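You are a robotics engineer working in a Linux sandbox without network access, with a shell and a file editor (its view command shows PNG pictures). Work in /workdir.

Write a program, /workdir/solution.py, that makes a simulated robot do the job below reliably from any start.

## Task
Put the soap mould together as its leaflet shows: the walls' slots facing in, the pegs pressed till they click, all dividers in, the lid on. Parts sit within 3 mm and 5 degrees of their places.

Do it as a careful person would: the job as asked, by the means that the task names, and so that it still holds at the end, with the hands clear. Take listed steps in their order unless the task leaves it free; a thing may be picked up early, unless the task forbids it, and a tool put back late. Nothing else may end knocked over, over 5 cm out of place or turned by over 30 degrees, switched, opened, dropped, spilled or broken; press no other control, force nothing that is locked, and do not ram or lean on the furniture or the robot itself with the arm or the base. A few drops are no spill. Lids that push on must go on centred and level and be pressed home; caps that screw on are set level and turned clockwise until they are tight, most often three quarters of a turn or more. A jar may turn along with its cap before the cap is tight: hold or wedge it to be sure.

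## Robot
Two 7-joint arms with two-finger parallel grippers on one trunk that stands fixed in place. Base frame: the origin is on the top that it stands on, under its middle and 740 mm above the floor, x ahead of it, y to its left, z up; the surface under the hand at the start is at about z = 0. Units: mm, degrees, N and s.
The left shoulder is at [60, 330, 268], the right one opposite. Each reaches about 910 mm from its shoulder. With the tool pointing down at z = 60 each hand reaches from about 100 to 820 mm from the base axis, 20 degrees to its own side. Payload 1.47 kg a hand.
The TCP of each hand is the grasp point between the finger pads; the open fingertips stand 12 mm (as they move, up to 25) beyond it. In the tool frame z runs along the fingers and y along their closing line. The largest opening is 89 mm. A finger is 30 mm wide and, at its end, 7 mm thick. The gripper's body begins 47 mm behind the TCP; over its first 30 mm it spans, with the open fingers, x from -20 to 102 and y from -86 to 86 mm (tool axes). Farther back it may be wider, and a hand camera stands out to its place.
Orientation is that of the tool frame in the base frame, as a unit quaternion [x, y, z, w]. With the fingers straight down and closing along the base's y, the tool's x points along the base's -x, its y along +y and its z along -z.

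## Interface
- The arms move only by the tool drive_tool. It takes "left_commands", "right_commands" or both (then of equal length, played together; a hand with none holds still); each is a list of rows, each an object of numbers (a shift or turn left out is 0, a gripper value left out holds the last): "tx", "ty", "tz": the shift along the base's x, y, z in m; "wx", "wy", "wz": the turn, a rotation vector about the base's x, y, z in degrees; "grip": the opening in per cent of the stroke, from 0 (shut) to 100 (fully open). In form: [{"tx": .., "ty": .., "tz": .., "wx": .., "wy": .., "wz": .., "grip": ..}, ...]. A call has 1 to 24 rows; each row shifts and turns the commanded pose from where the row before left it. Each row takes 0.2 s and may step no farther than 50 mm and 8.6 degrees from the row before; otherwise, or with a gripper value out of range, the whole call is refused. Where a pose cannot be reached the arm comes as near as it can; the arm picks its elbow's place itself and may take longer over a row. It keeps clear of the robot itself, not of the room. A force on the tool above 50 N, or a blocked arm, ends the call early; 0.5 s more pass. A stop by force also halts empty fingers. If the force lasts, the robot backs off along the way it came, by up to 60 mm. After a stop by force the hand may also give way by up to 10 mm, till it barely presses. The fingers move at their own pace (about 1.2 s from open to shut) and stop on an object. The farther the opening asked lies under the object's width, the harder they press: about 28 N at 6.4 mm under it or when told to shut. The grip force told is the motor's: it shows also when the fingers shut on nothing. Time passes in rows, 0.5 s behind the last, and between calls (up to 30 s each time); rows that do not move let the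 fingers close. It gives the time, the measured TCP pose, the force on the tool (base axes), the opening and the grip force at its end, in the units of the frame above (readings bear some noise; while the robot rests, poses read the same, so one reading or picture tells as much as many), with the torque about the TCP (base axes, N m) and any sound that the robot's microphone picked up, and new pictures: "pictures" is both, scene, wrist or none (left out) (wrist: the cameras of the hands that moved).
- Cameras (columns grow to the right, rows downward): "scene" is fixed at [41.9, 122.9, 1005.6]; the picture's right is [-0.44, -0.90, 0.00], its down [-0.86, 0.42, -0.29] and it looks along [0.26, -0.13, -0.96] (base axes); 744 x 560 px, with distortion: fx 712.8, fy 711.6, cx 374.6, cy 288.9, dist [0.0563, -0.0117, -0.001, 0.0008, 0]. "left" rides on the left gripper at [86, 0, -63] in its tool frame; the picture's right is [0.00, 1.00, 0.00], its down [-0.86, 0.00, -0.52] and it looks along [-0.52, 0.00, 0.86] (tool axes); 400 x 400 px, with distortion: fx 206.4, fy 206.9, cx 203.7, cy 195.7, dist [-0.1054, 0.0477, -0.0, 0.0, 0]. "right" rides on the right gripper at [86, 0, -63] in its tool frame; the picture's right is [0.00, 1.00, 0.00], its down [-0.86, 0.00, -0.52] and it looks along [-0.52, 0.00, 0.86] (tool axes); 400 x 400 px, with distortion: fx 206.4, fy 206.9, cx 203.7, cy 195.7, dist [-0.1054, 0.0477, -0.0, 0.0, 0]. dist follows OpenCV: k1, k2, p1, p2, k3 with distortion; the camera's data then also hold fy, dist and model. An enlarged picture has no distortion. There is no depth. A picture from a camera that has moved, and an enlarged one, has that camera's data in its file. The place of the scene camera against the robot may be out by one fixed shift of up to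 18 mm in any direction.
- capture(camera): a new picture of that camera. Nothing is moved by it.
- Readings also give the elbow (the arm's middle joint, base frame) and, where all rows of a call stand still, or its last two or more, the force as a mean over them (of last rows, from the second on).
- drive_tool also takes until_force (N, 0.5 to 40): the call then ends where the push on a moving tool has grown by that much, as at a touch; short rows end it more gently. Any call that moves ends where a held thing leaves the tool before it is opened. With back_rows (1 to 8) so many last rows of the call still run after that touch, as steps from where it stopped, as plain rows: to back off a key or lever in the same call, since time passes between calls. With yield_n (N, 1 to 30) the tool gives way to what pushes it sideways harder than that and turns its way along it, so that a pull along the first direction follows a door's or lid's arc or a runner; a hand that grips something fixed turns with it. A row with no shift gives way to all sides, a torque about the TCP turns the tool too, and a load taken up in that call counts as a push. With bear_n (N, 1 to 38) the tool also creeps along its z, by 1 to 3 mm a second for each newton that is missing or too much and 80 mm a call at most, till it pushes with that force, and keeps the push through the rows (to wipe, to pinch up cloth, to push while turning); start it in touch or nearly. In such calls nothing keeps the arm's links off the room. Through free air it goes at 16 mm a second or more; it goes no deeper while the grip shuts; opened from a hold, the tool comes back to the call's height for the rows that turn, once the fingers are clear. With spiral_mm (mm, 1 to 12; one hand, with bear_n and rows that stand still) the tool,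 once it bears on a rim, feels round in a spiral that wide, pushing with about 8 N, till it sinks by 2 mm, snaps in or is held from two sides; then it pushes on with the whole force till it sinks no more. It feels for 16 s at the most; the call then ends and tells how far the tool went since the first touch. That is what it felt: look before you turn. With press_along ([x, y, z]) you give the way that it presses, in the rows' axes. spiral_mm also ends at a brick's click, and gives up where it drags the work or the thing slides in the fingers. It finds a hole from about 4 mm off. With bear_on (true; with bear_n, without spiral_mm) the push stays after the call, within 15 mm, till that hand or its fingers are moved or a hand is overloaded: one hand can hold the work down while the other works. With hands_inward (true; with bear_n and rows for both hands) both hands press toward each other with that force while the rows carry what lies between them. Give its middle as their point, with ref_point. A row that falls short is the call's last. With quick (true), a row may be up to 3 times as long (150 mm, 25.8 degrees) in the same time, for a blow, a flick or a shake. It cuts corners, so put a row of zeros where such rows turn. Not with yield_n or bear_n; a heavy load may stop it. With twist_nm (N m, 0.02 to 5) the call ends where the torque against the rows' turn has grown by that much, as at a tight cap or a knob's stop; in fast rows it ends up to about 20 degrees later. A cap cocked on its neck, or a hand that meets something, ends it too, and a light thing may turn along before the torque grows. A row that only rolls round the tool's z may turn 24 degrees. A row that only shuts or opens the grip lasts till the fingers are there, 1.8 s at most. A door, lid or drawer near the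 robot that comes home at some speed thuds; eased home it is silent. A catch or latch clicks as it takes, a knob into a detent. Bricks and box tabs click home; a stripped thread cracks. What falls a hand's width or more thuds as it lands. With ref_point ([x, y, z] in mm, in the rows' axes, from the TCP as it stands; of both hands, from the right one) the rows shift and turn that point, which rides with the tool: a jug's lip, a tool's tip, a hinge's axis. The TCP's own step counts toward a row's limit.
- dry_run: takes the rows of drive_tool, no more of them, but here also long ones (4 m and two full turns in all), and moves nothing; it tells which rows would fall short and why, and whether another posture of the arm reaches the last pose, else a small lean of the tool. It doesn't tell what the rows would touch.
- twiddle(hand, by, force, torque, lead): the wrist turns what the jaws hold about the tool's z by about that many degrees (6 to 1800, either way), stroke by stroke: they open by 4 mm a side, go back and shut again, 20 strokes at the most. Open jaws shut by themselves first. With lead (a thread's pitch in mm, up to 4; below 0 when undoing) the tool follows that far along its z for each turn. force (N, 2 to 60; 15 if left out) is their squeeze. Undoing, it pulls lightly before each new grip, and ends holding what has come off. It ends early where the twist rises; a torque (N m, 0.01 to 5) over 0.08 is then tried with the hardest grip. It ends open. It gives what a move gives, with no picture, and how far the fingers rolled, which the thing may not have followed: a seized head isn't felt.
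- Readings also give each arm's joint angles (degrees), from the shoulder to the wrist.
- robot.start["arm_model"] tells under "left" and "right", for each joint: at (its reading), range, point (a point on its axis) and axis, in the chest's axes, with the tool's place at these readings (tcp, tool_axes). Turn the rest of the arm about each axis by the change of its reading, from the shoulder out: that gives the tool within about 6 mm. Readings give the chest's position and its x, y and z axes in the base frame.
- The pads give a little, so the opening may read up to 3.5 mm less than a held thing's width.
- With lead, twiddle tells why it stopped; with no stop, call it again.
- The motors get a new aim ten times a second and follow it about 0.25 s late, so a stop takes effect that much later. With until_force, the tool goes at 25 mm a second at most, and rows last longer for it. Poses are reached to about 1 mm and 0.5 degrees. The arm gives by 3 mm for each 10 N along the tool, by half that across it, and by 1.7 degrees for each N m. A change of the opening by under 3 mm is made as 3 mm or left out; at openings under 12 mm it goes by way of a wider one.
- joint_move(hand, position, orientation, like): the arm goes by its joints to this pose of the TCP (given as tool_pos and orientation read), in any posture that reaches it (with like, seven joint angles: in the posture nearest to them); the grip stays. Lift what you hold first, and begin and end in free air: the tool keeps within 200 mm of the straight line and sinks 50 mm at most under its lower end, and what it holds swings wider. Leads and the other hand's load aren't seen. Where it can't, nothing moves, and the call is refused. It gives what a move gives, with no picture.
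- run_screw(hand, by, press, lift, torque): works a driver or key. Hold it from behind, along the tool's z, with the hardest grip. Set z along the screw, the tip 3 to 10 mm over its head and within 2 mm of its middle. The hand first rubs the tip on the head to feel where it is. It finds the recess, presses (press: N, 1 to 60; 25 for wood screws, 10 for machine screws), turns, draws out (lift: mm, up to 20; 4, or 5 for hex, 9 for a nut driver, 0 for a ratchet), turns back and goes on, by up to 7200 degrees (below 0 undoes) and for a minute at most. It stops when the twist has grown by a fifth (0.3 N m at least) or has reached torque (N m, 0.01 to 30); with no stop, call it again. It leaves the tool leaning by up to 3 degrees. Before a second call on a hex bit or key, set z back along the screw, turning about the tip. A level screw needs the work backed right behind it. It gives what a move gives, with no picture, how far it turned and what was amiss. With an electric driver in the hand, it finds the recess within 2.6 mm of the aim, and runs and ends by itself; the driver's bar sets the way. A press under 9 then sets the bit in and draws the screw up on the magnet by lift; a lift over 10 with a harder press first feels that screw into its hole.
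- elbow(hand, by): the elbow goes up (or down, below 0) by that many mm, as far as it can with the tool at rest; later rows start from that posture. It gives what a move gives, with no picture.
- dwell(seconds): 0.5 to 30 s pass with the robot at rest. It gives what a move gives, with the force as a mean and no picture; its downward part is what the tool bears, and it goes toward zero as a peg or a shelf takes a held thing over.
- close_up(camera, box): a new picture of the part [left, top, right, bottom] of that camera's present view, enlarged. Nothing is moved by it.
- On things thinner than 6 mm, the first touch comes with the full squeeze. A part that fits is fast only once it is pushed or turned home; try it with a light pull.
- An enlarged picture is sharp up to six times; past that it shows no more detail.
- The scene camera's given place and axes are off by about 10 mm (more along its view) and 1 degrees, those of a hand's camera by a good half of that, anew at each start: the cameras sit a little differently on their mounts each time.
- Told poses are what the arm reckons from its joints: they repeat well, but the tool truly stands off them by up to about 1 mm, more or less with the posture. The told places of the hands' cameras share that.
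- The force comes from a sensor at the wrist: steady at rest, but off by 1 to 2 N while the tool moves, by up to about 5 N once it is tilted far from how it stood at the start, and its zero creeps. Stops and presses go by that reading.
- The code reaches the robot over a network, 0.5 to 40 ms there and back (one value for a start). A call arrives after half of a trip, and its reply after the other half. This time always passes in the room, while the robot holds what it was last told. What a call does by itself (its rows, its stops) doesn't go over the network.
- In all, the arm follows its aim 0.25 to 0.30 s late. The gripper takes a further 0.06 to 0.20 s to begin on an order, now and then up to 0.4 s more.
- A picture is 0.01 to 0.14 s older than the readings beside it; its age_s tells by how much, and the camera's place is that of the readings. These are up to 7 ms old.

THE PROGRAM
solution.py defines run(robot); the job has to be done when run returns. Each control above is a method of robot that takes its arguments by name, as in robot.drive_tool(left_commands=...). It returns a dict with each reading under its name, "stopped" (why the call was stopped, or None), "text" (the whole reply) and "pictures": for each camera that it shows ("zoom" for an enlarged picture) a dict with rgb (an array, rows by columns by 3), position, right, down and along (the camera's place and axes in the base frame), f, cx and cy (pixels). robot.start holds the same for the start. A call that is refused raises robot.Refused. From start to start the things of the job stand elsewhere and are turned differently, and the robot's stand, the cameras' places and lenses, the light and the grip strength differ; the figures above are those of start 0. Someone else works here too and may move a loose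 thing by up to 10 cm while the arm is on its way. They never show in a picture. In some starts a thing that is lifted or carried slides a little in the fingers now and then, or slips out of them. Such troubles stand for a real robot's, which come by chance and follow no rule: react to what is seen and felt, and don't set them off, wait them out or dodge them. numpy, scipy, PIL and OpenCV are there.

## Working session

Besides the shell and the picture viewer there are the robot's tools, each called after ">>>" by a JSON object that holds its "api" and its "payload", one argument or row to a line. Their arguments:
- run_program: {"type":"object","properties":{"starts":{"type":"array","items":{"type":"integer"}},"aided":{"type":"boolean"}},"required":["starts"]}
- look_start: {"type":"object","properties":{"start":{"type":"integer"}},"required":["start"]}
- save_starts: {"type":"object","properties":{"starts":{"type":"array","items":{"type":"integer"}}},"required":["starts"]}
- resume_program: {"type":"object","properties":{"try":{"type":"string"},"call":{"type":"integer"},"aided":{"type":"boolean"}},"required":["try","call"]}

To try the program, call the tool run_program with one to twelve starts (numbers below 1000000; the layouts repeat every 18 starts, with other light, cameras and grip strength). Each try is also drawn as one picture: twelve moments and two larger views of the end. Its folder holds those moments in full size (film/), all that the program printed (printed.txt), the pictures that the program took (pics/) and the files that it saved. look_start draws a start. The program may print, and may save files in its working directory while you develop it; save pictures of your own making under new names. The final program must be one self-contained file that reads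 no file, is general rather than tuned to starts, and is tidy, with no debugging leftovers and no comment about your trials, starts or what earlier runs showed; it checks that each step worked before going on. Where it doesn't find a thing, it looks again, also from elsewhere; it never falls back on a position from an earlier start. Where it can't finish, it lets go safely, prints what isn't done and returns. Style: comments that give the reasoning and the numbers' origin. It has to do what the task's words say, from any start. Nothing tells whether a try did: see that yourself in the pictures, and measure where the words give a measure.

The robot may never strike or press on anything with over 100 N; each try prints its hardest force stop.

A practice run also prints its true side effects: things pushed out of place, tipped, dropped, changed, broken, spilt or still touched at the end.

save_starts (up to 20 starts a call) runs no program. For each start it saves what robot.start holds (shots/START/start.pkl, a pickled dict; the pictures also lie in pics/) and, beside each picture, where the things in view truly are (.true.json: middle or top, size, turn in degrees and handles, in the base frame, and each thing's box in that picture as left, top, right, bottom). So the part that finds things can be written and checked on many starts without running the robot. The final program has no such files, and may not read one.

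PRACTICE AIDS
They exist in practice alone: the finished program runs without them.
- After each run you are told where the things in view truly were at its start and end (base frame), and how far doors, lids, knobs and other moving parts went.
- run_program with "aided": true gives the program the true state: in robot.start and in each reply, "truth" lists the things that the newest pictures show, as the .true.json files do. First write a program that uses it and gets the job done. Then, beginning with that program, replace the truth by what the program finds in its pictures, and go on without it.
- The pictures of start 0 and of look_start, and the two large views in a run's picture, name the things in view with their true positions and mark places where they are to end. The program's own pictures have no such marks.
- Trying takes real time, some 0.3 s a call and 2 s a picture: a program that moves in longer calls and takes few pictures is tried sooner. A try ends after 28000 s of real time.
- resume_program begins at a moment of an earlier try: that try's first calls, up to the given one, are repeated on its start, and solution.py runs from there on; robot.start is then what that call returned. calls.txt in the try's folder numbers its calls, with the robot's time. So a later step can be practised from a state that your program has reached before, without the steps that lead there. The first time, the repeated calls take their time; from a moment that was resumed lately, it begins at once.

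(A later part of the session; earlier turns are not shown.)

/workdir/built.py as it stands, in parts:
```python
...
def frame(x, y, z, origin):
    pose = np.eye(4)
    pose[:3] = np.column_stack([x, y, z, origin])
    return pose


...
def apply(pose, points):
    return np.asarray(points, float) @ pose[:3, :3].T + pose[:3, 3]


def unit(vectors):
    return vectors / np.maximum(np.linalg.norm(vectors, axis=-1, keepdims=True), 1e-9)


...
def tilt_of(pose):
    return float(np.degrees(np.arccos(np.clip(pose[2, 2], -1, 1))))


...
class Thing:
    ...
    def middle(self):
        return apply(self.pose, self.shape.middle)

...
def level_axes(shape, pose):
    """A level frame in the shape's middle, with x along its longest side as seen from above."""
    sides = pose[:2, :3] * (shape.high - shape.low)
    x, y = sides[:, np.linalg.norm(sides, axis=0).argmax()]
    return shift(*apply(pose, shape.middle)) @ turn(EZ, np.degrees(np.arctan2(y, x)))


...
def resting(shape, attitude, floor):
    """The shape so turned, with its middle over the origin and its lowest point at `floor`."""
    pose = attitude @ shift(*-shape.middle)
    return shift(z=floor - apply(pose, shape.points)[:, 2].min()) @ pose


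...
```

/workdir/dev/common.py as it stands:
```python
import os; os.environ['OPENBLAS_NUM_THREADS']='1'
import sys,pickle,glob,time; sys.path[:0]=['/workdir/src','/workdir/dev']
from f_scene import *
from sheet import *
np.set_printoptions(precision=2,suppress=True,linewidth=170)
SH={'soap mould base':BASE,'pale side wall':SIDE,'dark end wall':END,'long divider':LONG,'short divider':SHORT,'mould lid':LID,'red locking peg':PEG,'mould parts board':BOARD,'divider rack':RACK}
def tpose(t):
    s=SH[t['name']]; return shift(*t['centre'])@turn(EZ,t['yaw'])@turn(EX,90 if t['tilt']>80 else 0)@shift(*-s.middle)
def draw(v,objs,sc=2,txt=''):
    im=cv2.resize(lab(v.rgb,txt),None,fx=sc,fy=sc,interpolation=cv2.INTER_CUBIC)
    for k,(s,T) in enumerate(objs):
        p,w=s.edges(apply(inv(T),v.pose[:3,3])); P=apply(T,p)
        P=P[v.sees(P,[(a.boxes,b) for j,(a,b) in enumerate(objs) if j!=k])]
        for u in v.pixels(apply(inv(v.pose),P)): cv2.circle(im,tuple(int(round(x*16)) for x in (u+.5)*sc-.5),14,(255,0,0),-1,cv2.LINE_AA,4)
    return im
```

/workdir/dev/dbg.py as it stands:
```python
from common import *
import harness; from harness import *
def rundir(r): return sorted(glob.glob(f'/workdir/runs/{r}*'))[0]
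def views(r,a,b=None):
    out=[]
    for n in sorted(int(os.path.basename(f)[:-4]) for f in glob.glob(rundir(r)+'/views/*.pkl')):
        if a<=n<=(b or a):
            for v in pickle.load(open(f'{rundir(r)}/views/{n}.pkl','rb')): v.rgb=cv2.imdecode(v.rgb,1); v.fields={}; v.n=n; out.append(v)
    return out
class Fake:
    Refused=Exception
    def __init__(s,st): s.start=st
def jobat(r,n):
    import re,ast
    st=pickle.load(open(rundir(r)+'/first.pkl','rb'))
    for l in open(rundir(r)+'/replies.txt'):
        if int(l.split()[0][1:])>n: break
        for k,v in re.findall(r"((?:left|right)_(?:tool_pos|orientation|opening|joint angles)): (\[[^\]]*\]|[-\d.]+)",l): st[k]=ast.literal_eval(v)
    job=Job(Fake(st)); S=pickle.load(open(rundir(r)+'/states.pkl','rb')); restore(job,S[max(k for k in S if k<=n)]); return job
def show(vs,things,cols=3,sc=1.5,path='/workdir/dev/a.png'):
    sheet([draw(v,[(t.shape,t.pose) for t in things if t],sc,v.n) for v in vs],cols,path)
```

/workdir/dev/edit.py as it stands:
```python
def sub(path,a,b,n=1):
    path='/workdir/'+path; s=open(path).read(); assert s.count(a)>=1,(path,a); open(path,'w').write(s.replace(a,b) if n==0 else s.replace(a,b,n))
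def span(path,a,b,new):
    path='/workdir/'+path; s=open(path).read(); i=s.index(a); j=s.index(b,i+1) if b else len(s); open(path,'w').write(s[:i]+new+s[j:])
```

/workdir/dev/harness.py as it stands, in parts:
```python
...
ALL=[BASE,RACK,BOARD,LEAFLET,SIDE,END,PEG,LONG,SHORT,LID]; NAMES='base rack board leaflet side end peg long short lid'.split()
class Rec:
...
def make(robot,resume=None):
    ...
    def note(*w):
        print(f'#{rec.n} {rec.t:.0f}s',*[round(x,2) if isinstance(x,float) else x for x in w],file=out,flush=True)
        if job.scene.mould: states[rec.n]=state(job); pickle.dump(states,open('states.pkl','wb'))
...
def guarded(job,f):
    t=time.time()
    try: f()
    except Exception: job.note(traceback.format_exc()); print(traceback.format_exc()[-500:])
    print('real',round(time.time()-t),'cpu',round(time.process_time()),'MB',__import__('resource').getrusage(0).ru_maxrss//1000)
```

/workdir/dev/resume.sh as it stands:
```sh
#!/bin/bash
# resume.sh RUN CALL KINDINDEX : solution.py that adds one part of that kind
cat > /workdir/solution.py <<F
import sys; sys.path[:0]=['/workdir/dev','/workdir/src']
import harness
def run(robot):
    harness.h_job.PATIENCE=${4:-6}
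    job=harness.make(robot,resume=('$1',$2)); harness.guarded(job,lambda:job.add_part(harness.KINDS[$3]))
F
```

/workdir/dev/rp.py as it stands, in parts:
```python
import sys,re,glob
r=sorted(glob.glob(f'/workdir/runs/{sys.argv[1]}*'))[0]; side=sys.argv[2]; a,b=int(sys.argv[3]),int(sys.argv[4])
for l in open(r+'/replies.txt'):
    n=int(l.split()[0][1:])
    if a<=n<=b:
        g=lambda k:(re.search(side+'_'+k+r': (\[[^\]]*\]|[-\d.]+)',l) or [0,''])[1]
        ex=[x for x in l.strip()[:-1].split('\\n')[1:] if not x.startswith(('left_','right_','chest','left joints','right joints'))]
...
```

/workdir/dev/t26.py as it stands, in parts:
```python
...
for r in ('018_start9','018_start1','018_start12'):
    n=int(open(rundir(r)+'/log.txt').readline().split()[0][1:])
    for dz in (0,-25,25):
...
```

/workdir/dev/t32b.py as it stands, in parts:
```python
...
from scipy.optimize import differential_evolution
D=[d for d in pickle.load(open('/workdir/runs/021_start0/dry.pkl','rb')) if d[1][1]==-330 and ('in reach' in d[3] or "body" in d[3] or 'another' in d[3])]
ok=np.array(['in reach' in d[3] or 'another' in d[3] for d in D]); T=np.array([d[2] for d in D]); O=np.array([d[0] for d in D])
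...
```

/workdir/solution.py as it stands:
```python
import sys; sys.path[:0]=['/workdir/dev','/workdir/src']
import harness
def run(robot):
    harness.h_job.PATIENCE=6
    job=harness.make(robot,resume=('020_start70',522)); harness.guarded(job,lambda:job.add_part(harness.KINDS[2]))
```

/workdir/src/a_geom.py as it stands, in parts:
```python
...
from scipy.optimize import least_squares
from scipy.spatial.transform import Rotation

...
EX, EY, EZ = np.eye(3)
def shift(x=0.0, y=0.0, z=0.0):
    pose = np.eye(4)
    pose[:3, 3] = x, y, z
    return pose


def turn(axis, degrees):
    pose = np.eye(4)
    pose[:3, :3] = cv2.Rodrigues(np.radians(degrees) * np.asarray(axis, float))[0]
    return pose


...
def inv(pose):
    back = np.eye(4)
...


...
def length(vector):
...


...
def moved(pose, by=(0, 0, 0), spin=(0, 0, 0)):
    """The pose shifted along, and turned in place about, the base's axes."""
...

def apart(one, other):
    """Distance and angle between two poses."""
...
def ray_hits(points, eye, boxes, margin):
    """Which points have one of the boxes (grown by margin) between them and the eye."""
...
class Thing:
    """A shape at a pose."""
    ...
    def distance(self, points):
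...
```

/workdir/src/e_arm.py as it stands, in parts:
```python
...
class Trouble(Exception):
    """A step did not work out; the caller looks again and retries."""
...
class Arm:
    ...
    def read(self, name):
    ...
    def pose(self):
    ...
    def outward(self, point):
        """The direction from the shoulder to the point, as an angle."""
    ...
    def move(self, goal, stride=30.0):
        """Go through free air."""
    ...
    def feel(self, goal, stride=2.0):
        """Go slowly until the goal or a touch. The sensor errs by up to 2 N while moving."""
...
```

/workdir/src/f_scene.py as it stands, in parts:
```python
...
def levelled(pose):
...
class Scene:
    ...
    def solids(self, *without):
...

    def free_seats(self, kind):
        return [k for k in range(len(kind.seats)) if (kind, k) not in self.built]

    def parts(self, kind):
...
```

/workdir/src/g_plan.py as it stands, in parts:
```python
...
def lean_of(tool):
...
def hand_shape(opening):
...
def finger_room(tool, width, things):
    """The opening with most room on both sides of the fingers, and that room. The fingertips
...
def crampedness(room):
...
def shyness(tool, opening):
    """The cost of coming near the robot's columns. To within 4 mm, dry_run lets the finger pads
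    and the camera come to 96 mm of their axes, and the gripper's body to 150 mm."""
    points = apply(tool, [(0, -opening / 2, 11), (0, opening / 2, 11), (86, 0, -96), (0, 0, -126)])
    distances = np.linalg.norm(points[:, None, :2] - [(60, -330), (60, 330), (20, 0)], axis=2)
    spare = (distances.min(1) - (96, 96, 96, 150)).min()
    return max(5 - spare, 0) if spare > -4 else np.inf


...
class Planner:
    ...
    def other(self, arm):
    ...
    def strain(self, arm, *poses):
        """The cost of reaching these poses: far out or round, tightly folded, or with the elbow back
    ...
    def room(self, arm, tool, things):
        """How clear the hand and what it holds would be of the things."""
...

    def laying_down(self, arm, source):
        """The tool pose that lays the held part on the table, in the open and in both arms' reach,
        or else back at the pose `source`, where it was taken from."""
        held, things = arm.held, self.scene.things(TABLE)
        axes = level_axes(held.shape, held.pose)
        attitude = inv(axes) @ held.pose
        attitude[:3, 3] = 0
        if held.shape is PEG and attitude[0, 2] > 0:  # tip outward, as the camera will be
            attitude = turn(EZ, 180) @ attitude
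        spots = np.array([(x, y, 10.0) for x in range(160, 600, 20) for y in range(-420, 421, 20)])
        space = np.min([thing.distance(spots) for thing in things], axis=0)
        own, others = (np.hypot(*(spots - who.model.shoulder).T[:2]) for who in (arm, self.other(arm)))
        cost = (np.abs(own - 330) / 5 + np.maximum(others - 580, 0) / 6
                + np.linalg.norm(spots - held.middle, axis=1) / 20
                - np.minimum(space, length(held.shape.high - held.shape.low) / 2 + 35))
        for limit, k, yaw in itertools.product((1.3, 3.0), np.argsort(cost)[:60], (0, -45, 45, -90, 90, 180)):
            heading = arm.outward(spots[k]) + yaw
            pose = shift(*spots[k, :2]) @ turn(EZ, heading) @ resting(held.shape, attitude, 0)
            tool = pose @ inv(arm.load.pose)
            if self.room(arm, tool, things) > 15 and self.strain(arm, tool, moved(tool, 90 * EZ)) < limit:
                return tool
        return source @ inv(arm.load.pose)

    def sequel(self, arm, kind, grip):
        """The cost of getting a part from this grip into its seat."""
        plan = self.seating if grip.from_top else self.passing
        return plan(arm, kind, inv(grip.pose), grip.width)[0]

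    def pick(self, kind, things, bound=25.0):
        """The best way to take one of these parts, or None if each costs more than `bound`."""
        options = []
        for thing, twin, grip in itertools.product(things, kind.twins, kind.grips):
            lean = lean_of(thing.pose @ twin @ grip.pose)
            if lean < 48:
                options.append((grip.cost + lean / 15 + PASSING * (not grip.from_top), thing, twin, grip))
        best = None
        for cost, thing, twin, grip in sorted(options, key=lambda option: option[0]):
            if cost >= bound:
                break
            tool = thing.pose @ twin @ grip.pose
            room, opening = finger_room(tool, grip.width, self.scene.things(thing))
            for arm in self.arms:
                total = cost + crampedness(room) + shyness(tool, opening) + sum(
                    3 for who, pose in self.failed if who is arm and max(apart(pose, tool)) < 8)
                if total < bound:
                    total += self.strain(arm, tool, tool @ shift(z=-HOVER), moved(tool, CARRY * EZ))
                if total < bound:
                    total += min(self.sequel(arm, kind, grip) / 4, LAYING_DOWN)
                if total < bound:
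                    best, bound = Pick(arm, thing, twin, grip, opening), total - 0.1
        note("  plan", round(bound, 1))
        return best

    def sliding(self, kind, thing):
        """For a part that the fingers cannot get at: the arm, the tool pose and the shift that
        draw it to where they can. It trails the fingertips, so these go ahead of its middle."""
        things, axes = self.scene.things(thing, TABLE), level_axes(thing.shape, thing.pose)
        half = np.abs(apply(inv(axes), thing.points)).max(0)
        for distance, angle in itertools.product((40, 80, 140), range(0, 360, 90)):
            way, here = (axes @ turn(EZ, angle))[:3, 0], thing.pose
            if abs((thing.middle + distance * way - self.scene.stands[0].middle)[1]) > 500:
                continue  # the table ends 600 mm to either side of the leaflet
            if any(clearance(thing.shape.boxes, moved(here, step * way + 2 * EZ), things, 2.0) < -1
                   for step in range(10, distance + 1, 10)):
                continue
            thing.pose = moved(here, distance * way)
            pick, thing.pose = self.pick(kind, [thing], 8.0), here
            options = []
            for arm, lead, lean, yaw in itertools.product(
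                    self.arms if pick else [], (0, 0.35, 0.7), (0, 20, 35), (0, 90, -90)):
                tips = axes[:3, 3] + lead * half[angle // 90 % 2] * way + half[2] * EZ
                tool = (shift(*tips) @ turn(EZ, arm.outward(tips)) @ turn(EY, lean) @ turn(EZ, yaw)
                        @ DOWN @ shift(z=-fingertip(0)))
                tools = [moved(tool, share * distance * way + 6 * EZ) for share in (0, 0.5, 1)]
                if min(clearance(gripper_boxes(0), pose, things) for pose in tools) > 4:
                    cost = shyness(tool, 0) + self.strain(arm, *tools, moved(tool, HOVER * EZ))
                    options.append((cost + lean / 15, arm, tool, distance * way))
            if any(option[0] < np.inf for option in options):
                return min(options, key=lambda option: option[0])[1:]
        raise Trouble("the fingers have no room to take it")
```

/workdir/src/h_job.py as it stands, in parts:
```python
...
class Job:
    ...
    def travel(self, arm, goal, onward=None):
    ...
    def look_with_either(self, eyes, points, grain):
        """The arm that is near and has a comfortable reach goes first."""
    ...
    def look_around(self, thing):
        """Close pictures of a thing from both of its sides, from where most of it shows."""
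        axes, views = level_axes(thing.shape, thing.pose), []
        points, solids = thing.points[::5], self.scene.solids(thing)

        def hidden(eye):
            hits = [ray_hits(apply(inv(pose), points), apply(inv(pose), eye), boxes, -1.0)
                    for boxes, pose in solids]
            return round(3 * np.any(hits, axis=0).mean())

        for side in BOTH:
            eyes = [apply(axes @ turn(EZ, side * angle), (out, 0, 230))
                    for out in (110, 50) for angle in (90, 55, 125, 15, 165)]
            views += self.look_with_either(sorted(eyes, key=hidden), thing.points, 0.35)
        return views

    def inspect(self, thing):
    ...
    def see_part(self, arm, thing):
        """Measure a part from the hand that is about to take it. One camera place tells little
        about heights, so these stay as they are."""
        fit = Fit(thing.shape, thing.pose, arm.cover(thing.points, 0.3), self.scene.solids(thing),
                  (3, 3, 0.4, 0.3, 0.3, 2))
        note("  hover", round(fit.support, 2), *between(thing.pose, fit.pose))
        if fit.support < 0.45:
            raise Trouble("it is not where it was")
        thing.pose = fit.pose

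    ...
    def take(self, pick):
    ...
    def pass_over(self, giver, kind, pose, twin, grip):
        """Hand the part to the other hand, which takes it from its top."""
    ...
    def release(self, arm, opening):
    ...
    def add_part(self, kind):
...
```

>>> {"api": "resume_program", "payload": {
  "try": "020_start70",
  "call": 522,
  "aided": true
}}

```text
start 70: the program ran to its end; ended at 714 s after 152 calls; force stops 0; side effects: mould peg0 is still touched; picture: runs/022_start70/film.png
truly, at the start (base frame, mm): soap mould base middle [302.0, 55.0, 12.0], turned -156.0 degrees; pale side wall middle [227.0, 465.0, 32.0], turned -110.0 degrees; pale side wall middle [293.0, 208.0, 23.0], turned 177.0 degrees; long divider middle [350.0, 374.0, 25.0], turned -77.0 degrees; short divider middle [390.0, 383.0, 25.0], turned -77.0 degrees; short divider middle [431.0, 393.0, 25.0], turned -77.0 degrees; short divider middle [472.0, 403.0, 25.0], turned -77.0 degrees; dark end wall middle [258.0, -200.0, 32.0], turned -90.0 degrees; dark end wall middle [401.0, -170.0, 32.0], turned 13.0 degrees; mould lid middle [480.0, -354.0, 25.0], turned 82.0 degrees; red locking peg middle [215.0, -341.0, 8.0], turned -55.0 degrees; red locking peg middle [291.0, -318.0, 38.0], turned -90.0 degrees; red locking peg middle [262.0, -360.0, 8.0], turned -122.0 degrees; red locking peg middle [312.0, -252.0, 17.0], turned -66.0 degrees; soap mould leaflet middle [638.0, 53.0, 133.0], turned -89.0 degrees; divider rack middle [361.0, 376.0, 10.0], turned -77.0 degrees
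truly, at the end (base frame, mm): soap mould base middle [302.0, 54.0, 12.0], turned -156.0 degrees; pale side wall middle [326.0, 1.0, 39.0], turned 24.0 degrees; pale side wall middle [279.0, 107.0, 39.0], turned -156.0 degrees; long divider middle [350.0, 374.0, 25.0], turned -77.0 degrees; short divider middle [390.0, 383.0, 25.0], turned -77.0 degrees; short divider middle [431.0, 393.0, 25.0], turned -77.0 degrees; short divider middle [472.0, 403.0, 25.0], turned -77.0 degrees; dark end wall middle [204.0, 11.0, 39.0], turned -66.0 degrees; dark end wall middle [401.0, 97.0, 39.0], turned 114.0 degrees; mould lid middle [480.0, -354.0, 25.0], turned 82.0 degrees; red locking peg middle [111.0, -108.0, 96.0], turned -64.0 degrees; red locking peg middle [207.0, -16.0, 29.0], turned 118.0 degrees; red locking peg middle [186.0, 32.0, 29.0], turned 51.0 degrees; red locking peg middle [397.0, 124.0, 29.0], turned 88.0 degrees; mould parts board middle [375.0, -230.0, 18.0], turned -90.0 degrees; divider rack middle [361.0, 376.0, 10.0], turned -77.0 degrees
peg: it is not where it was
peg: it is not where it was
peg: the right arm cannot get there: it found no way there; nothing moved
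real 308 cpu 46 MB 343
```

```bash
cd /workdir; dev/lr 022_start70 500 700 " step" 170; grep -n "joint_move" runs/022_start70/replies.txt | tail -n 1 | cut -c1-60; python dev/rp.py 022_start70 right 662 680 j
```

```text
#523 0s peg
#527 538s   inspect 0.86 [ 216.1  -340.94    8.44] [0.52 0.2  0.24] 90.2
#527 538s   plan 10.4
#527 538s   pick right lean 15 63.0 [  0.   -17.77  24.5 ]
#530 546s   hover 0.91 [-0.46  0.18 -0.04] [0.01 0.01 0.33]
#534 550s   down [ 0.52  0.78 -0.57] [0.2  0.32 0.17] False
#535 550s   hover 0.0 [0. 0. 0.] [0. 0. 0.]
#535 550s TROUBLE it is not where it was
#571 573s survey 24 14 lid0.75(480,-354,25) long0.80(350,373,24) short0.84(432,393,23) short0.80(473,402,23) short0.81(391,383,24) peg0.76(216,-341,8)
#571 573s peg
#575 594s   inspect 0.85 [ 215.15 -341.12    8.34] [-0.37  0.28  0.37] 90.0
#575 594s   plan 10.9
#575 594s   pick right lean 15 63.0 [  0.   -17.77  24.5 ]
#578 602s   hover 0.86 [ 0.25 -0.31 -0.01] [ 0.    0.   -0.28]
#582 606s   down [-0.19  0.36  0.01] [-0.07  0.02 -0.17] False
#583 606s   hover 0.82 [0.06 0.15 0.02] [-0.01 -0.    0.16]
#584 608s   grip 48.7 49.0 [-0.6 -0.7  3.1] 26.2
#587 611s   load 0.86 0.89 0.86 0.89 46 [-0.71 -0.43  0.23] [ 0.02 -0.   -0.01]
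#589 617s   laid [159.94 -99.23   8.24] [-0.05  0.77 -0.53] [ 0.04  0.08 -0.21]
#591 620s peg
#596 627s   inspect 0.85 [ 158.33 -100.46    8.35] [-1.61 -1.23  0.11] 90.1
#596 627s   plan 3.6
#596 627s   pick right lean 0 30.0 [  0.   -19.99  18.  ]
#599 631s   hover 0.86 [-0.19 -0.02 -0.06] [ 0.05  0.02 -0.18]
#603 636s   down [ 0.33 -0.06 -0.48] [-0.23  0.19 -0.03] False
#604 636s   hover 0.02 [ 0.14 -0.07  0.  ] [-0.   -0.    0.01]
#604 636s TROUBLE it is not where it was
#649 661s survey 33 15 lid0.72(481,-354,25) long0.77(350,373,24) short0.85(392,382,25) short0.82(432,392,25) short0.79(473,402,25) peg0.75(105,-151,8)
#649 661s peg
#654 686s   inspect 0.82 [ 104.72 -151.26    8.51] [ 0.13 -0.15  0.02] 89.7
#654 686s   plan 9.7
#654 686s   pick right lean 15 63.0 [  0.   -17.77  24.5 ]
#659 699s   hover 0.86 [-0.45  1.08 -0.03] [0.   0.01 0.24]
#663 704s   down [-0.02 -0.06 -0.03] [ 0.07  0.07 -0.04] False
#664 704s   hover 0.81 [-0.31 -0.54 -0.08] [-0.   -0.01 -0.29]
#665 705s   grip 48.7 49.0 [-0.5  0.   2.1] 25.8
#668 708s   load 0.85 0.89 0.85 0.89 48 [ 0.08 -0.22  0.71] [-0.02 -0.    0.01]
#673 713s TROUBLE the right arm cannot get there: it found no way there; nothing moved
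65:#672 joint_move [('hand', 'right')] 'time: 713.0\nleft_to
#662 d [('until_force', 3.5)] 702.0 [106.8, -144.5, 31.5] F [0.0, -1.2, -0.2] o 62.7 [70.6, -17.8, 3.1, 171.8, 6.3, 40.9, 7.6] []
#663 d [('until_force', 3.5)] 703.8 [106.5, -146.1, 25.6] F [0.3, -0.9, -0.4] o 62.7 [70.6, -16.4, 3.2, 172.2, 6.5, 39.1, 7.5] []
#665 d [] 705.3 [106.6, -145.5, 26.2] F [-0.5, 0.0, 2.1] o 48.7 [70.6, -16.6, 3.1, 172.1, 6.6, 39.3, 7.4] []
#666 d [] 706.9 [107.0, -146.0, 60.6] F [0.1, -0.9, -0.8] o 48.7 [70.0, -26.1, 3.3, 170.9, 5.8, 49.9, 8.0] []
#667 d [] 708.0 [106.2, -146.8, 115.4] F [0.0, -0.8, -0.7] o 48.7 [70.6, -36.9, 2.1, 166.9, 4.5, 64.9, 9.1] []
#669 joint_move [('hand', 'right')] 709.2 [106.5, -146.7, 115.1] F [-0.1, -0.9, -0.7] o 48.7 [69.2, -36.8, 3.6, 166.9, 5.4, 64.8, 8.3] []
#670 joint_move [('hand', 'right')] 711.8 [106.5, -146.4, 115.7] F [0.2, -1.0, -0.5] o 48.7 [68.4, -36.9, 4.5, 166.8, 5.9, 65.0, 101.2] []
#672 joint_move [('hand', 'right')] 713.0 [115.7, -108.2, 79.0] F [-0.4, -0.8, 0.1] o 48.7 [67.1, -32.9, 0.7, 173.4, 17.4, 43.1, 103.2] []
#674 d [] 714.0 [115.6, -108.5, 114.7] F [-0.1, -0.7, 0.1] o 48.7 [65.2, -40.2, 1.5, 170.6, 15.4, 53.3, 105.3] []
```

```bash
cd /workdir/dev; cat > t32c.py <<'E'
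from dbg import *
D=[d for d in pickle.load(open('/workdir/runs/021_start0/dry.pkl','rb')) if d[1][1]==0]
rows=[]
for o,c,tool,text,t in D:
    ok='in reach' in text or 'another' in text
    p=apply(tool, [(0, -o / 2, 11), (0, o / 2, 11), (86, 0, -96), (0, 0, -126)])
    d=np.hypot(*p.T[:2]); 
    rows.append((ok,'body' in text,d[:2].min(),d[2],d[3],p[2,2],p[3,2]))
R=np.array(rows,float)
print(R[(R[:,0]==0)&(R[:,1]==1)].round())
S=R[R[:,0]==1]
for k in (2,3,4): print(S[np.argsort(S[:,k])[:4]].round())
vs=views('022_start70',530,535)+views('022_start70',583)
job=jobat('022_start70',535); print([(NAMES[ALL.index(t.shape)],t.middle) for t in job.scene.loose],[v.pose[:3,3] for v in vs])
show(vs,[t for t in job.scene.loose if t.shape is PEG],cols=3,sc=1.0)
E
python t32c.py
```

```text
[[  0.   1. 171. 258. 173. 155. 185.]
 [  0.   1.  99. 120. 176. 159. 150.]
 [  0.   1. 175. 126. 199. 153. 179.]
 [  0.   1. 166. 293. 270.  88. 132.]]
[[  1.   0. 105. 226. 212.  67. 119.]
 [  1.   0. 108. 206. 154. 109. 155.]
 [  1.   0. 108. 102. 180. 180. 168.]
 [  1.   0. 109. 237. 186.  84. 140.]]
[[  1.   0. 108. 102. 180. 180. 168.]
 [  1.   1. 132. 102. 171. 177. 184.]
 [  1.   1. 135. 109. 197. 153. 138.]
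 [  1.   0. 188. 112. 192. 143. 173.]]
[[  1.   0. 137. 224. 142. 150. 180.]
 [  1.   0. 139. 224. 146. 127. 157.]
 [  1.   0. 122. 228. 154. 116. 158.]
 [  1.   0. 129. 233. 154. 130. 176.]]
[('lid', array([ 480.61, -354.21,   24.95])), ('long', array([349.77, 373.05,  23.63])), ('short', array([431.79, 392.28,  23.5 ])), ('short', array([472.87, 401.73,  23.33])), ('short', array([390.77, 382.66,  23.66])), ('peg', array([ 215.53, -340.84,    8.41]))] [array([ 314.55, -276.08,  121.3 ]), array([ 299.85, -284.74,   57.57]), array([ 162.26, -374.44,  101.8 ])]
```

View /workdir/dev/a.png

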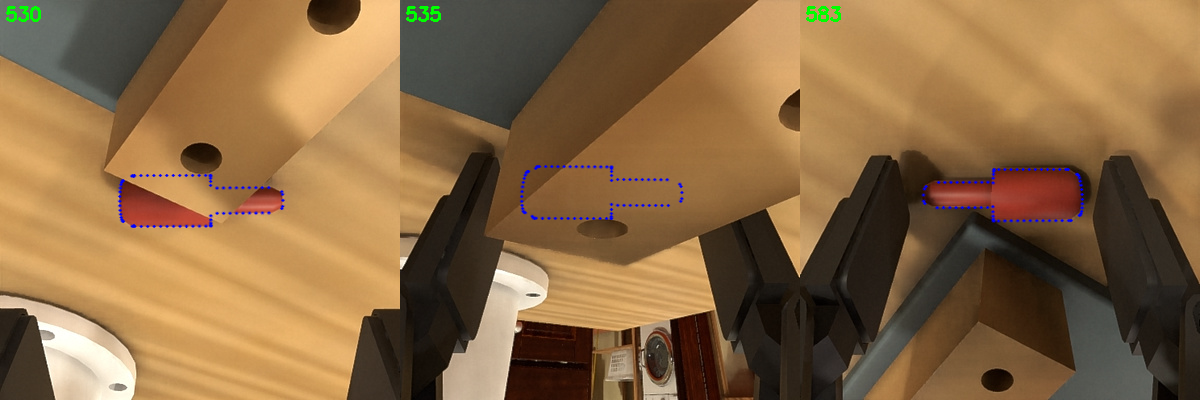

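```bash
cd /workdir/dev; python - <<'E'
from edit import *
sub('src/g_plan.py','(60, 330), (20, 0)]','(60, 330), (0, 0)]')
sub('src/f_scene.py','''    def free_seats(self, kind):''','''    def hidden(self, thing, eye):
        """The share of a thing's edges that the other things hide from the eye."""
        points = thing.points[::5]
        return np.any([ray_hits(apply(inv(pose), points), apply(inv(pose), eye), boxes, -1.0)
                       for boxes, pose in self.solids(thing)], axis=0).mean()

    def free_seats(self, kind):''')
span('src/h_job.py','''        points, solids = thing.points[::5]''','''        for side in BOTH:
            eyes = [apply(axes''','')
sub('src/h_job.py','''            views += self.look_with_either(sorted(eyes, key=hidden), thing.points, 0.35)''','''            eyes.sort(key=lambda eye: round(3 * self.scene.hidden(thing, eye)))
            views += self.look_with_either(eyes, thing.points, 0.35)''')
sub('src/h_job.py','''        if fit.support < 0.45:
            raise Trouble("it is not where it was")
        thing.pose = fit.pose''','''        if fit.amount < 5:  # hidden behind a neighbour; the grip will tell
            return
        if fit.support < 0.45:
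            raise Trouble("it is not where it was")
        thing.pose = fit.pose''')
sub('src/g_plan.py','''            for arm in self.arms:
                total = cost + crampedness(room) + shyness(tool, opening) + sum(
                    3 for who, pose in self.failed if who is arm and max(apart(pose, tool)) < 8)''','''            cost += crampedness(room) + shyness(tool, opening)
            if cost < bound:
                cost += 2 * self.scene.hidden(thing, (tool @ CAMERA)[:3, 3])
            for arm in self.arms:
                total = cost + sum(3 for who, pose in self.failed if who is arm and max(apart(pose, tool)) < 8)''')
span('src/g_plan.py','''    def laying_down(self''','''    def sequel(''','''    def laying_down(self, arm, source):
        """The tool pose that lays the held part on the table or a tray, in the open and in both
        arms' reach, or else back at the pose `source`, where it was taken from."""
        held, things = arm.held, self.scene.things(TABLE)
        attitude = inv(level_axes(held.shape, held.pose)) @ held.pose
        attitude[:3, 3] = 0
        if held.shape is PEG and attitude[0, 2] > 0:  # tip outward, as the camera will be
            attitude = turn(EZ, 180) @ attitude
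        edges = np.vstack([thing.points for thing in things])
        spots = np.array([(x, y, 5.0) for x in range(160, 600, 20) for y in range(-420, 421, 20)])
        space = KDTree(edges[:, :2]).query(spots[:, :2])[0]
        own, others = (np.hypot(*(spots - who.model.shoulder).T[:2]) for who in (arm, self.other(arm)))
        cost = (np.abs(own - 330) / 5 + np.maximum(others - 580, 0) / 10
                + np.maximum(170 - POSTS.distance(spots), 0) / 3
                + np.linalg.norm(spots - held.middle, axis=1) / 20
                - np.minimum(space, length(held.shape.high - held.shape.low) / 2 + 35))
        spots = [spot for spot in spots[np.argsort(cost)] if self.scene.in_the_open(spot)][:60]
        for limit, spot, yaw in itertools.product((1.3, 3.0), spots, (0, -45, 45, -90, 90, 180)):
            floor = TRAY_TOP * any(stand.distance([spot]) < 0 for stand in self.scene.stands)
            pose = shift(*spot[:2]) @ turn(EZ, arm.outward(spot) + yaw) @ resting(held.shape, attitude, floor)
            tool = pose @ inv(arm.load.pose)
            if (Thing(held.shape, pose).distance(edges).min() > 15
                    and Thing(hand_shape(arm.width), tool).distance(edges).min() > 15
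                    and self.room(arm, tool, things) > -1
                    and shyness(tool, arm.width) + self.strain(arm, tool, moved(tool, 90 * EZ)) < limit):
                return tool
        return source @ inv(arm.load.pose)

''')
sub('src/g_plan.py','''            if abs((thing.middle + distance * way - self.scene.stands[0].middle)[1]) > 500:
                continue  # the table ends 600 mm to either side of the leaflet
''','''            if not self.scene.in_the_open(thing.middle + distance * way):
                continue
''')
sub('src/f_scene.py','''    def free_seats(self, kind):''','''    def in_the_open(self, spot):
        """Whether a spot is neither under or behind the leaflet nor near the table's ends, which
        are 600 mm to either side of the leaflet."""
        across, behind, _ = apply(inv(levelled(self.stands[0].pose)), spot)
        return abs(across) < 500 and (behind < -30 or abs(across) > 250)

    def free_seats(self, kind):''')
sub('src/a_geom.py','from scipy.spatial.transform','from scipy.spatial import KDTree\nfrom scipy.spatial.transform')
E
cat > t34.py <<'E'
from dbg import *
import re
for d in sorted(glob.glob('/workdir/runs/0[12][0289]_*')):
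    r=os.path.basename(d)
    if not os.path.exists(d+'/states.pkl') or r<'018': continue
    L=open(d+'/log.txt').read().split('\n')
    for i,l in enumerate(L):
        if 'laid' in l:
            n=int(L[i-1].split()[0][1:]); job=jobat(r+'/' if 0 else r,n); arm=[a for a in job.arms if a.load]
            if not arm: continue
            arm=arm[0]; t=time.time(); tool=job.planner.laying_down(arm,shift(999,999,0)); print(r,n,NAMES[ALL.index(arm.load.shape)],arm.side,l.split('laid')[1][:28],'->',apply(tool@arm.load.pose,arm.load.shape.middle),round(time.time()-t,1))
E
sed -i "s#sorted(glob.glob(f'/workdir/runs/{r}\*'))\[0\]#sorted(glob.glob(f'/workdir/runs/{r}*'),key=len)[0]#" dbg.py; python t34.py
```

```text
018_start1 672 short left  [160.15 -20.25  24.53] [ 0. -> [160.   -20.    15.66] 0.0
018_start1 833 short left  [220.92   0.49  13.61] [ 0. -> [240.    -0.    15.72] 0.0
018_start1 896 short left  [220.17  -0.29  26.7 ] [ 0. -> [240.    -0.    15.76] 0.0
018_start1 918 short left  [159.99 -40.14  32.08] [-0. -> [300.     0.    15.77] 0.0
018_start10 550 peg right  [160.12 -19.49  11.39] [ 0. -> [ 340.   -120.     20.56] 0.1
018_start12 498 peg right  [ 299.23 -100.06   11.1 ] [ -> [ 320.   -240.     20.94] 0.0
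018_start12 579 peg right  [ 319.65 -120.42   12.34] [ -> [ 320.  -240.    21.6] 0.0
018_start8 537 peg right  [159.82 -20.07   7.85] [-0. -> [ 320.   -120.     18.09] 0.0
019_start14 380 side left  [580.25 360.27  60.7 ] [ 0. -> [580.   400.    61.77] 0.0
019_start14 802 peg right  [320.45 -80.97   8.37] [ 0. -> [ 340.   -180.     18.09] 0.0
019_start23 607 peg right  [ 160.43 -160.01    8.56] [ -> [ 380.   -240.     17.77] 0.0
019_start27 479 peg right  [ 180.13 -119.88    8.  ] [ -> [ 380.   -240.     17.93] 0.0
019_start35 601 peg right  [ 320.17 -420.04   11.57] [ -> [ 340.   -180.     20.78] 0.0
019_start4 465 peg right  [ 320.29 -139.13    8.45] [ -> [ 320.   -140.      8.77] 0.0
019_start54 532 peg right  [200.09 -99.44   8.48] [ 0. -> [ 320.   -240.     17.76] 0.0
019_start58 466 peg right  [ 320.25 -140.21    7.43] [ -> [ 320.   -140.      8.77] 0.0
019_start9 486 peg right  [ 180.06 -119.98    8.23] [ -> [ 360.   -240.     17.93] 0.0
020_start14 533 peg right  [160.11 -79.8    8.35] [ 0. -> [ 340.   -180.     17.92] 0.0
020_start23 754 peg right  [ 159.87 -159.7     7.95] [ -> [ 380.   -240.     17.77] 0.0
020_start58 694 peg right  [ 320.39 -139.58    7.75] [ -> [ 320.   -140.      8.75] 0.0
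020_start62 463 peg right  [160.72 -19.82   8.38] [ 0. -> [ 320.   -120.     17.93] 0.0
020_start64 630 peg right  [159.82 -20.07  11.31] [-0. -> [ 320.   -140.     20.47] 0.0
020_start65 508 peg right  [180.27 -19.34   7.65] [ 0. -> [ 320.   -240.     17.77] 0.0
020_start69 444 peg right  [159.77 -19.81  11.76] [-0. -> [ 320.   -240.     21.24] 0.0
020_start70 403 peg right  [ 159.85 -100.17    7.98] [ -> [ 360.   -180.     17.01] 0.0
020_start9 537 peg right  [ 179.88 -119.9     8.09] [ -> [ 360.   -240.     17.93] 0.0
022_start70 587 peg right  [159.94 -99.23   8.24] [-0. -> [ 340.   -180.     17.77] 0.0
```

```bash
cd /workdir; for r in 60 62 65 69; do echo $r; grep -n "TROUBLE\|s peg$" runs/020_start$r/log.txt | head -3 | cut -c1-100; grep survey runs/020_start$r/log.txt | head -1 | grep -o "peg.*"; done
```

```text
60
91:#257 253s peg
121:#310 303s peg
127:#317 314s TROUBLE it is not where it was
peg0.80(391,-438,8) peg0.80(200,-244,8) peg0.88(332,-368,37) peg0.62(388,-432,18)
62
90:#253 250s peg
123:#312 304s peg
157:#377 371s peg
peg0.76(164,-248,9) peg0.75(376,-254,10) peg0.88(331,-218,38) peg0.72(261,-272,9)
65
90:#260 246s peg
120:#313 296s peg
149:#365 352s peg
peg0.81(279,-447,9) peg0.76(237,-406,8) peg0.79(251,-369,38) peg0.85(292,-369,38)
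69
95:#265 253s peg
127:#320 308s peg
156:#372 359s peg
peg0.75(195,-399,9) peg0.79(374,-369,39) peg0.83(333,-368,39) peg0.73(415,-402,12)
```

```bash
cd /workdir; cat > dev/scen1.py <<'E'
import sys; sys.path[:0]=['/workdir/dev','/workdir/src']
import harness
from harness import *
def run(robot):
    harness.h_job.PATIENCE=7
    job=harness.make(robot,resume=('020_start65',260)); P=job.planner; sc=job.scene; K=KINDS[2]; L,R=job.arms
    def only(thing):
        real=sc.parts
        sc.parts=lambda kind:[thing] if thing in sc.loose else real(kind)
        job.add_part(K); del sc.parts
    def f():
        # beside the column, by the shank
        lying=[t for t in sc.parts(K) if tilt_of(t.pose)>45]; grips=K.grips
        target=Thing(PEG,frame(*(lambda z:(np.cross(-EZ,z),-EZ,z))(unit(np.array([-.24,.97,0]))),(153.4,-375.3,8))@shift(z=-24.5))
        K.grips=[g for g in grips if g.width==8]; pick=P.pick(K,lying); K.grips=grips
        job.inspect(pick.thing); job.take(pick)
        tools=[target.pose@tw@inv(R.load.pose) for tw in K.twins]
        tool=min((t for t in tools if lean_of(t)<35),key=lambda t:shyness(t,14)+P.strain(R,t)); note('target',tool[:3,3],lean_of(tool),shyness(tool,14))
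        job.travel(R,tool@shift(z=-65),tool); R.move(tool@shift(z=-20)); R.feel(tool); t=job.release(R,14); R.move(R.aim@shift(z=-65))
        only(t)
        # on its head
        pick=P.pick(K,[t for t in sc.parts(K) if tilt_of(t.pose)<10]); K.grips=[g for g in STANDING_PEG_GRIPS if abs(g.cost-8/6)<.01]
        pick=P.pick(K,[pick.thing]); K.grips=grips; job.inspect(pick.thing); job.take(pick); A=pick.arm; B=P.other(A)
        g=UPENDED_PEG_GRIPS[0]
        tool=frame(EZ,np.cross(A.sign*-EY,EZ),A.sign*-EY,(330,-20,220)); pose=tool@A.load.pose
        tw=min(K.twins,key=lambda tw:-(pose@tw@g.pose)[0,0])
        job.pass_over(A,K,pose,tw,g)
        spot=apply(sc.stands[2].pose,(-40,-60,0))
        tools=[shift(*spot)@turn(EZ,a)@resting(PEG,turn(EX,180),9)@inv(B.load.pose) for a in range(0,360,30)]
        tool=min(tools,key=lambda t:P.strain(B,t)); job.travel(B,moved(tool,40*EZ),tool); B.move(moved(tool,10*EZ)); B.feel(moved(tool,-4*EZ),1.0)
        t=job.release(B,30); B.move(B.aim@shift(z=-65))
        only(t)
    harness.guarded(job,f)
E
cp dev/scen1.py solution.py
```

```text
(no output)
```

>>> {"api": "resume_program", "payload": {
  "try": "020_start65",
  "call": 260,
  "aided": true
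}}

```text
start 65: the program ran to its end; ended at 509 s after 223 calls; force stops 0; side effects: none; picture: runs/023_start65/film.png
truly, at the start (base frame, mm): soap mould base middle [324.0, -16.0, 12.0], turned -92.0 degrees; pale side wall middle [232.0, 360.0, 32.0], turned -106.0 degrees; pale side wall middle [292.0, 319.0, 32.0], turned -106.0 degrees; long divider middle [326.0, 333.0, 25.0], turned -106.0 degrees; short divider middle [367.0, 322.0, 25.0], turned -106.0 degrees; short divider middle [407.0, 310.0, 25.0], turned -106.0 degrees; short divider middle [447.0, 299.0, 25.0], turned -106.0 degrees; dark end wall middle [258.0, -250.0, 32.0], turned -90.0 degrees; dark end wall middle [330.0, -250.0, 32.0], turned -90.0 degrees; mould lid middle [457.0, -280.0, 26.0], turned -90.0 degrees; red locking peg middle [250.0, -368.0, 38.0], turned -90.0 degrees; red locking peg middle [291.0, -368.0, 38.0], turned -90.0 degrees; red locking peg middle [236.0, -404.0, 8.0], turned -129.0 degrees; red locking peg middle [278.0, -445.0, 8.0], turned 75.0 degrees; mould parts board middle [375.0, -280.0, 18.0], turned -90.0 degrees; soap mould leaflet middle [630.0, 0.0, 133.0], turned -90.0 degrees
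truly, at the end (base frame, mm): soap mould base middle [324.0, -16.0, 12.0], turned -92.0 degrees; pale side wall middle [266.0, -14.0, 39.0], turned -92.0 degrees; pale side wall middle [382.0, -19.0, 39.0], turned 88.0 degrees; long divider middle [326.0, 333.0, 25.0], turned -106.0 degrees; short divider middle [367.0, 322.0, 25.0], turned -106.0 degrees; short divider middle [407.0, 310.0, 25.0], turned -106.0 degrees; short divider middle [447.0, 299.0, 25.0], turned -106.0 degrees; dark end wall middle [329.0, 91.0, 39.0], turned 178.0 degrees; dark end wall middle [319.0, -124.0, 39.0], turned -3.0 degrees; mould lid middle [457.0, -280.0, 26.0], turned -90.0 degrees; red locking peg middle [293.0, -129.0, 30.0], turned 142.0 degrees; red locking peg middle [236.0, -404.0, 8.0], turned -129.0 degrees; red locking peg middle [151.0, -375.0, 8.0], turned -166.0 degrees; mould parts board middle [375.0, -280.0, 18.0], turned -90.0 degrees; soap mould leaflet middle [630.0, 0.0, 133.0], turned -90.0 degrees
peg: the fingers have no room to take it
real 551 cpu 50 MB 310
```

```bash
cd /workdir; dev/lr 023_start65 260 700 "NONE" 140 | grep -v "  mould"
```

```text
#261 0s   plan 17.5
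#265 253s   inspect 0.86 [ 278.91 -446.17    8.41] [-0.48  0.46 -0.34] 89.7
#265 253s   pick right lean 21 14.0 [  0.   -24.26   6.72]
#268 256s   hover 0.83 [-0.21 -0.06 -0.09] [-0.01 -0.04 -0.21]
#272 261s   down [-0.73 -0.61  0.13] [ 0.27  0.13 -0.02] False
#273 261s   hover 0.82 [-0.01 -0.22 -0.08] [-0.01 -0.04  0.36]
#274 262s   grip 7.9 8.0 [0.2 0.8 0.7] 28.2
#277 264s   load 0.77 0.8 0.77 0.8 46 [-0.27  0.09 -0.24] [0.   0.19 0.02]
#277 264s target [ 169.46 -389.99   29.09] 33.3 0
#283 274s peg
#287 280s   inspect 0.84 [ 151.86 -375.52    8.01] [-1.66 -0.51  0.28] 90.5
#287 280s   plan 25.0
#287 280s   plan 8.0
#287 280s   plan 8.0
#287 280s   plan 8.0
#287 280s   plan 8.0
#287 280s   plan 8.0
#287 280s   plan 8.0
#287 280s TROUBLE the fingers have no room to take it
#323 320s survey 24 15 lid0.76(458,-282,27) long0.78(327,332,25) short0.84(408,309,24) short0.79(367,321,25) short0.82(449,298,24) peg0.77(2
#323 320s peg
#323 320s   plan 1.7
#327 343s   inspect 0.93 [ 291.95 -368.8    37.81] [-0.32  0.7  -0.4 ] 0.2
#327 343s   plan 1.7
#327 343s   pick right lean 0 30.0 [ 0.    0.   55.99]
#330 348s   hover 0.93 [ 0.03 -0.34  0.02] [ 0.01 -0.   -0.01]
#334 352s   down [ 0.1  -0.34 -0.42] [0.08 0.11 0.08] False
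#335 352s   hover 0.9 [ 0.2  -0.03 -0.03] [ 0.01  0.   -0.01]
#336 353s   grip 15.8 16.0 [0.1 0.  0.3] 24.2
#339 356s   load 0.82 0.84 0.82 0.84 47 [-0.67  0.3   0.27] [ 0.03 -0.37  0.  ]
#346 358s   load 0.83 0.88 0.83 0.88 73 [-0.56 -0.07 -0.21] [ 0.1  -0.01 -0.  ]
#353 362s   load 0.83 0.86 0.83 0.86 106 [ 0.49 -0.02  0.1 ] [-0.05 -0.01 -0.  ]
#355 365s   lower 13.24 [ 0.1  0.4 -0.4] []
#355 365s     step [355.9  98.5  73.4] [ 0.1  0.4 -0.4] []
#356 366s     step [355.8  98.5  72.6] [-0.4 -0.2  3.3] []
#357 367s     step [355.6  98.4  69.2] [-0.4 -0.1  3.6] []
#358 368s     step [355.6  98.6  67.2] [-1.2 -1.2  6.2] []
#359 369s     step [355.5  98.4  66.6] [-1.  -0.8  8.3] []
#360 370s     step [355.6  98.5  65.8] [-1.5 -1.4 10.3] []
#361 371s   home 5.64 False
#366 377s     step [356.5 101.2  84. ] [0.4 0.2 0.3] []
#367 378s     step [356.3 100.9  83.9] [0.  0.  5.1] []
#368 379s     step [357.4 101.8  83.4] [-0.7 -1.  11. ] []
#369 380s     step [356.4 100.8  79.2] [-0.3  0.4  9.8] ['heard: snap']
#370 381s     step [356.2 101.2  77.6] [-1.1 -0.9 10.5] []
#371 382s   press [0.15 0.79 0.04] [0.08 0.08 0.16]
#376 383s   check 0.89 39 0.81 0.14
#376 383s   plan 3.1
#376 383s   plan 4.4
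#380 393s   inspect 0.93 [ 250.21 -368.36   37.82] [-0.99  0.74  0.46] 0.9
#380 393s   pick right lean 1 30.0 [ 0.    0.   63.99]
#383 398s   hover 0.92 [ 0.09 -0.14  0.01] [-0.02  0.03  0.06]
#387 402s   down [ 0.22  0.07 -0.42] [-0.01  0.09 -0.11] False
#388 402s   hover 0.92 [ 0.19 -0.07 -0.02] [-0.01  0.03  0.02]
#389 404s   grip 15.8 16.0 [0.  0.1 0.2] 25.2
#392 406s   load 0.82 0.81 0.82 0.81 47 [-0.53  0.36  0.18] [-0.03 -0.04 -0.  ]
#402 416s   load 0.8 0.79 0.8 0.79 85 [ 0.14 -0.25  2.1 ] [-0.02  0.5  -0.  ]
#402 416s   pass 0.83 [ 0.99 -0.63 -0.11] [ 0.03 -0.   -0.03]
#404 420s   in [-0.37 -0.53  0.18] [ 0.03 -0.24 -0.12] None
#405 421s   grip 15.8 16.0 [ 1.2 -0.4  2.4] 24.9
#414 437s peg
#419 444s   inspect 0.8 [ 316.69 -240.37   33.01] [-0.07  1.23 -2.32] 179.9
#419 444s   plan 3.5
#419 444s   pick right lean 0 30.0 [0.   0.   8.01]
#421 447s   hover 0.85 [0.22 0.73 0.08] [ 0.01 -0.04  0.01]
#425 452s   down [ 0.36 -0.1   0.52] [-0.18  0.27 -0.21] False
#426 452s   hover 0.88 [-0.23  0.01  0.08] [-0.01 -0.01 -0.02]
#427 453s   grip 15.8 16.0 [0.2 0.1 0.2] 24.2
#430 455s   load 0.85 0.92 0.85 0.92 52 [ 0.38  0.3  -0.07] [0.02 0.14 0.  ]
#437 467s   load 0.64 0.57 0.64 0.57 79 [-0.16  0.41  1.08] [0.   0.43 0.  ]
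#437 467s   pass 0.9 [-2.82 -0.88 -0.23] [-0.01 -0.    0.04]
#439 470s   in [-0.23 -0.25 -0.08] [ 0.07  0.05 -0.03] None
#440 471s   grip 15.8 16.0 [ 0.9 -0.9  2. ] 25.5
#452 484s   load 0.84 0.87 0.84 0.87 77 [-1.03 -0.13  1.06] [ 0.32 -1.34 -0.01]
#459 487s   load 0.83 0.88 0.83 0.88 103 [ 0.32 -0.31 -0.73] [ 0.07 -0.2  -0.01]
#461 490s   lower 15.07 [-0.3 -1.1 -1.2] []
#461 490s     step [ 293.5 -130.5   79.8] [-0.3 -1.1 -1.2] []
#462 491s     step [ 293.4 -130.1   79.8] [-0.2 -1.7  3. ] []
#463 492s     step [ 293.3 -130.4   76.9] [-0.3 -1.3  4.6] []
#464 494s     step [ 293.1 -130.8   74.4] [-0.3  0.6  7.1] []
#465 494s     step [ 293.2 -130.7   74. ] [-1.4  0.4  9.2] []
#466 495s     step [ 293.3 -130.4   73.3] [-0.7  0.2  9.7] []
#467 496s     step [ 293.3 -130.5   73. ] [-1.   0.7 11.4] []
#468 497s   home 8.27 False
#473 503s     step [ 292.9 -133.4   83.9] [-0.6  0.4  1.1] []
#474 504s     step [ 293.1 -133.3   83.8] [-0.8 -0.3  5.1] []
#475 505s     step [ 293.3 -133.9   83.5] [-0.9  1.5 11.3] []
#476 506s     step [ 293.4 -133.7   82.9] [-1.2  1.1 14.9] []
#477 508s     step [ 292.2 -133.2   78.2] [-0.4  0.2 12.9] ['heard: snap']
#478 508s   press [-1.25  0.66  0.74] [-0.   -0.   -0.09]
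#483 509s   check 0.85 40 0.33 2.47
```

```bash
cd /workdir/dev; cat > t35.py <<'E'
from dbg import *
K=KINDS[2]; job=jobat('023_start65',287); P=job.planner; t=min(job.scene.parts(K),key=lambda t:t.middle[0]); R=job.arms[1]; out=[]
for tw,g in itertools.product(K.twins,K.grips):
    tool=t.pose@tw@g.pose; l=lean_of(tool)
    if l<48:
        room,o=finger_room(tool,g.width,job.scene.things(t)); s=shyness(tool,o)
        if s<np.inf:
            st=[P.strain(R,p) for p in (tool,tool@shift(z=-HOVER),moved(tool,CARRY*EZ))]
            if st[0]<np.inf: out.append((g.width,g.cost,l,room,finger_room(tool,g.width,[TABLE])[0],s,*st))
out=np.array(out); print(out[np.argsort(-out[:,3])][:22].round(1))
E
python t35.py
```

```text
[[16.   2.  20.8 -0.4 -0.4  8.4  2.8  0.9  1. ]
 [16.   2.  20.8 -0.4 -0.4  8.4  2.3  0.6  0.8]
 [ 8.   5.5 20.8 -0.6 -0.6  0.   1.   0.3  0.3]
 [ 8.   5.5 20.8 -0.6 -0.6  0.   1.3  0.6  0.6]
 [49.   0.9 30.1 -2.4 -2.4  8.5  1.8  1.4  0.7]
 [16.   1.  20.8 -2.4 -2.4  8.8  2.3  0.6  0.8]
 [16.   1.  20.8 -2.4 -2.4  8.8  2.8  0.9  1. ]
 [16.   2.  20.8 -2.5 -2.5  0.   2.2  0.5  0.5]
 [16.   2.  20.8 -2.5 -2.5  0.   2.7  0.7  0.8]
 [49.   1.9 30.1 -2.9 -2.9  7.6  1.8  1.4  0.7]
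 [49.   2.9 30.1 -3.  -3.   6.6  1.8  1.4  0.7]
 [49.   3.2 30.1 -3.  -3.   6.6  1.8  1.4  0.7]
 [ 8.   6.5 29.5 -3.2 -3.2  0.   0.4  0.2  0.2]
 [ 8.   6.5 29.5 -3.2 -3.2  0.   1.7  0.7  0.7]
 [ 8.   5.5 33.  -3.4 -3.4  0.   0.5  0.6  0.5]
 [ 8.   5.5 33.  -3.4 -3.4  0.   0.3  0.4  0.3]
 [ 8.   4.  20.8 -3.5 -3.5  0.   1.3  0.6  0.7]
 [ 8.   4.  20.8 -3.5 -3.5  0.   1.   0.3  0.4]
 [ 8.   4.  33.5 -3.6 -2.2  0.   1.   0.4  0.6]
 [ 8.   4.  33.5 -3.6 -2.2  0.   1.1  0.5  0.6]
 [ 8.   5.5 33.5 -3.8  0.4  0.   1.   0.4  0.6]
 [ 8.   5.5 33.5 -3.8  0.4  0.   1.1  0.5  0.6]]
```

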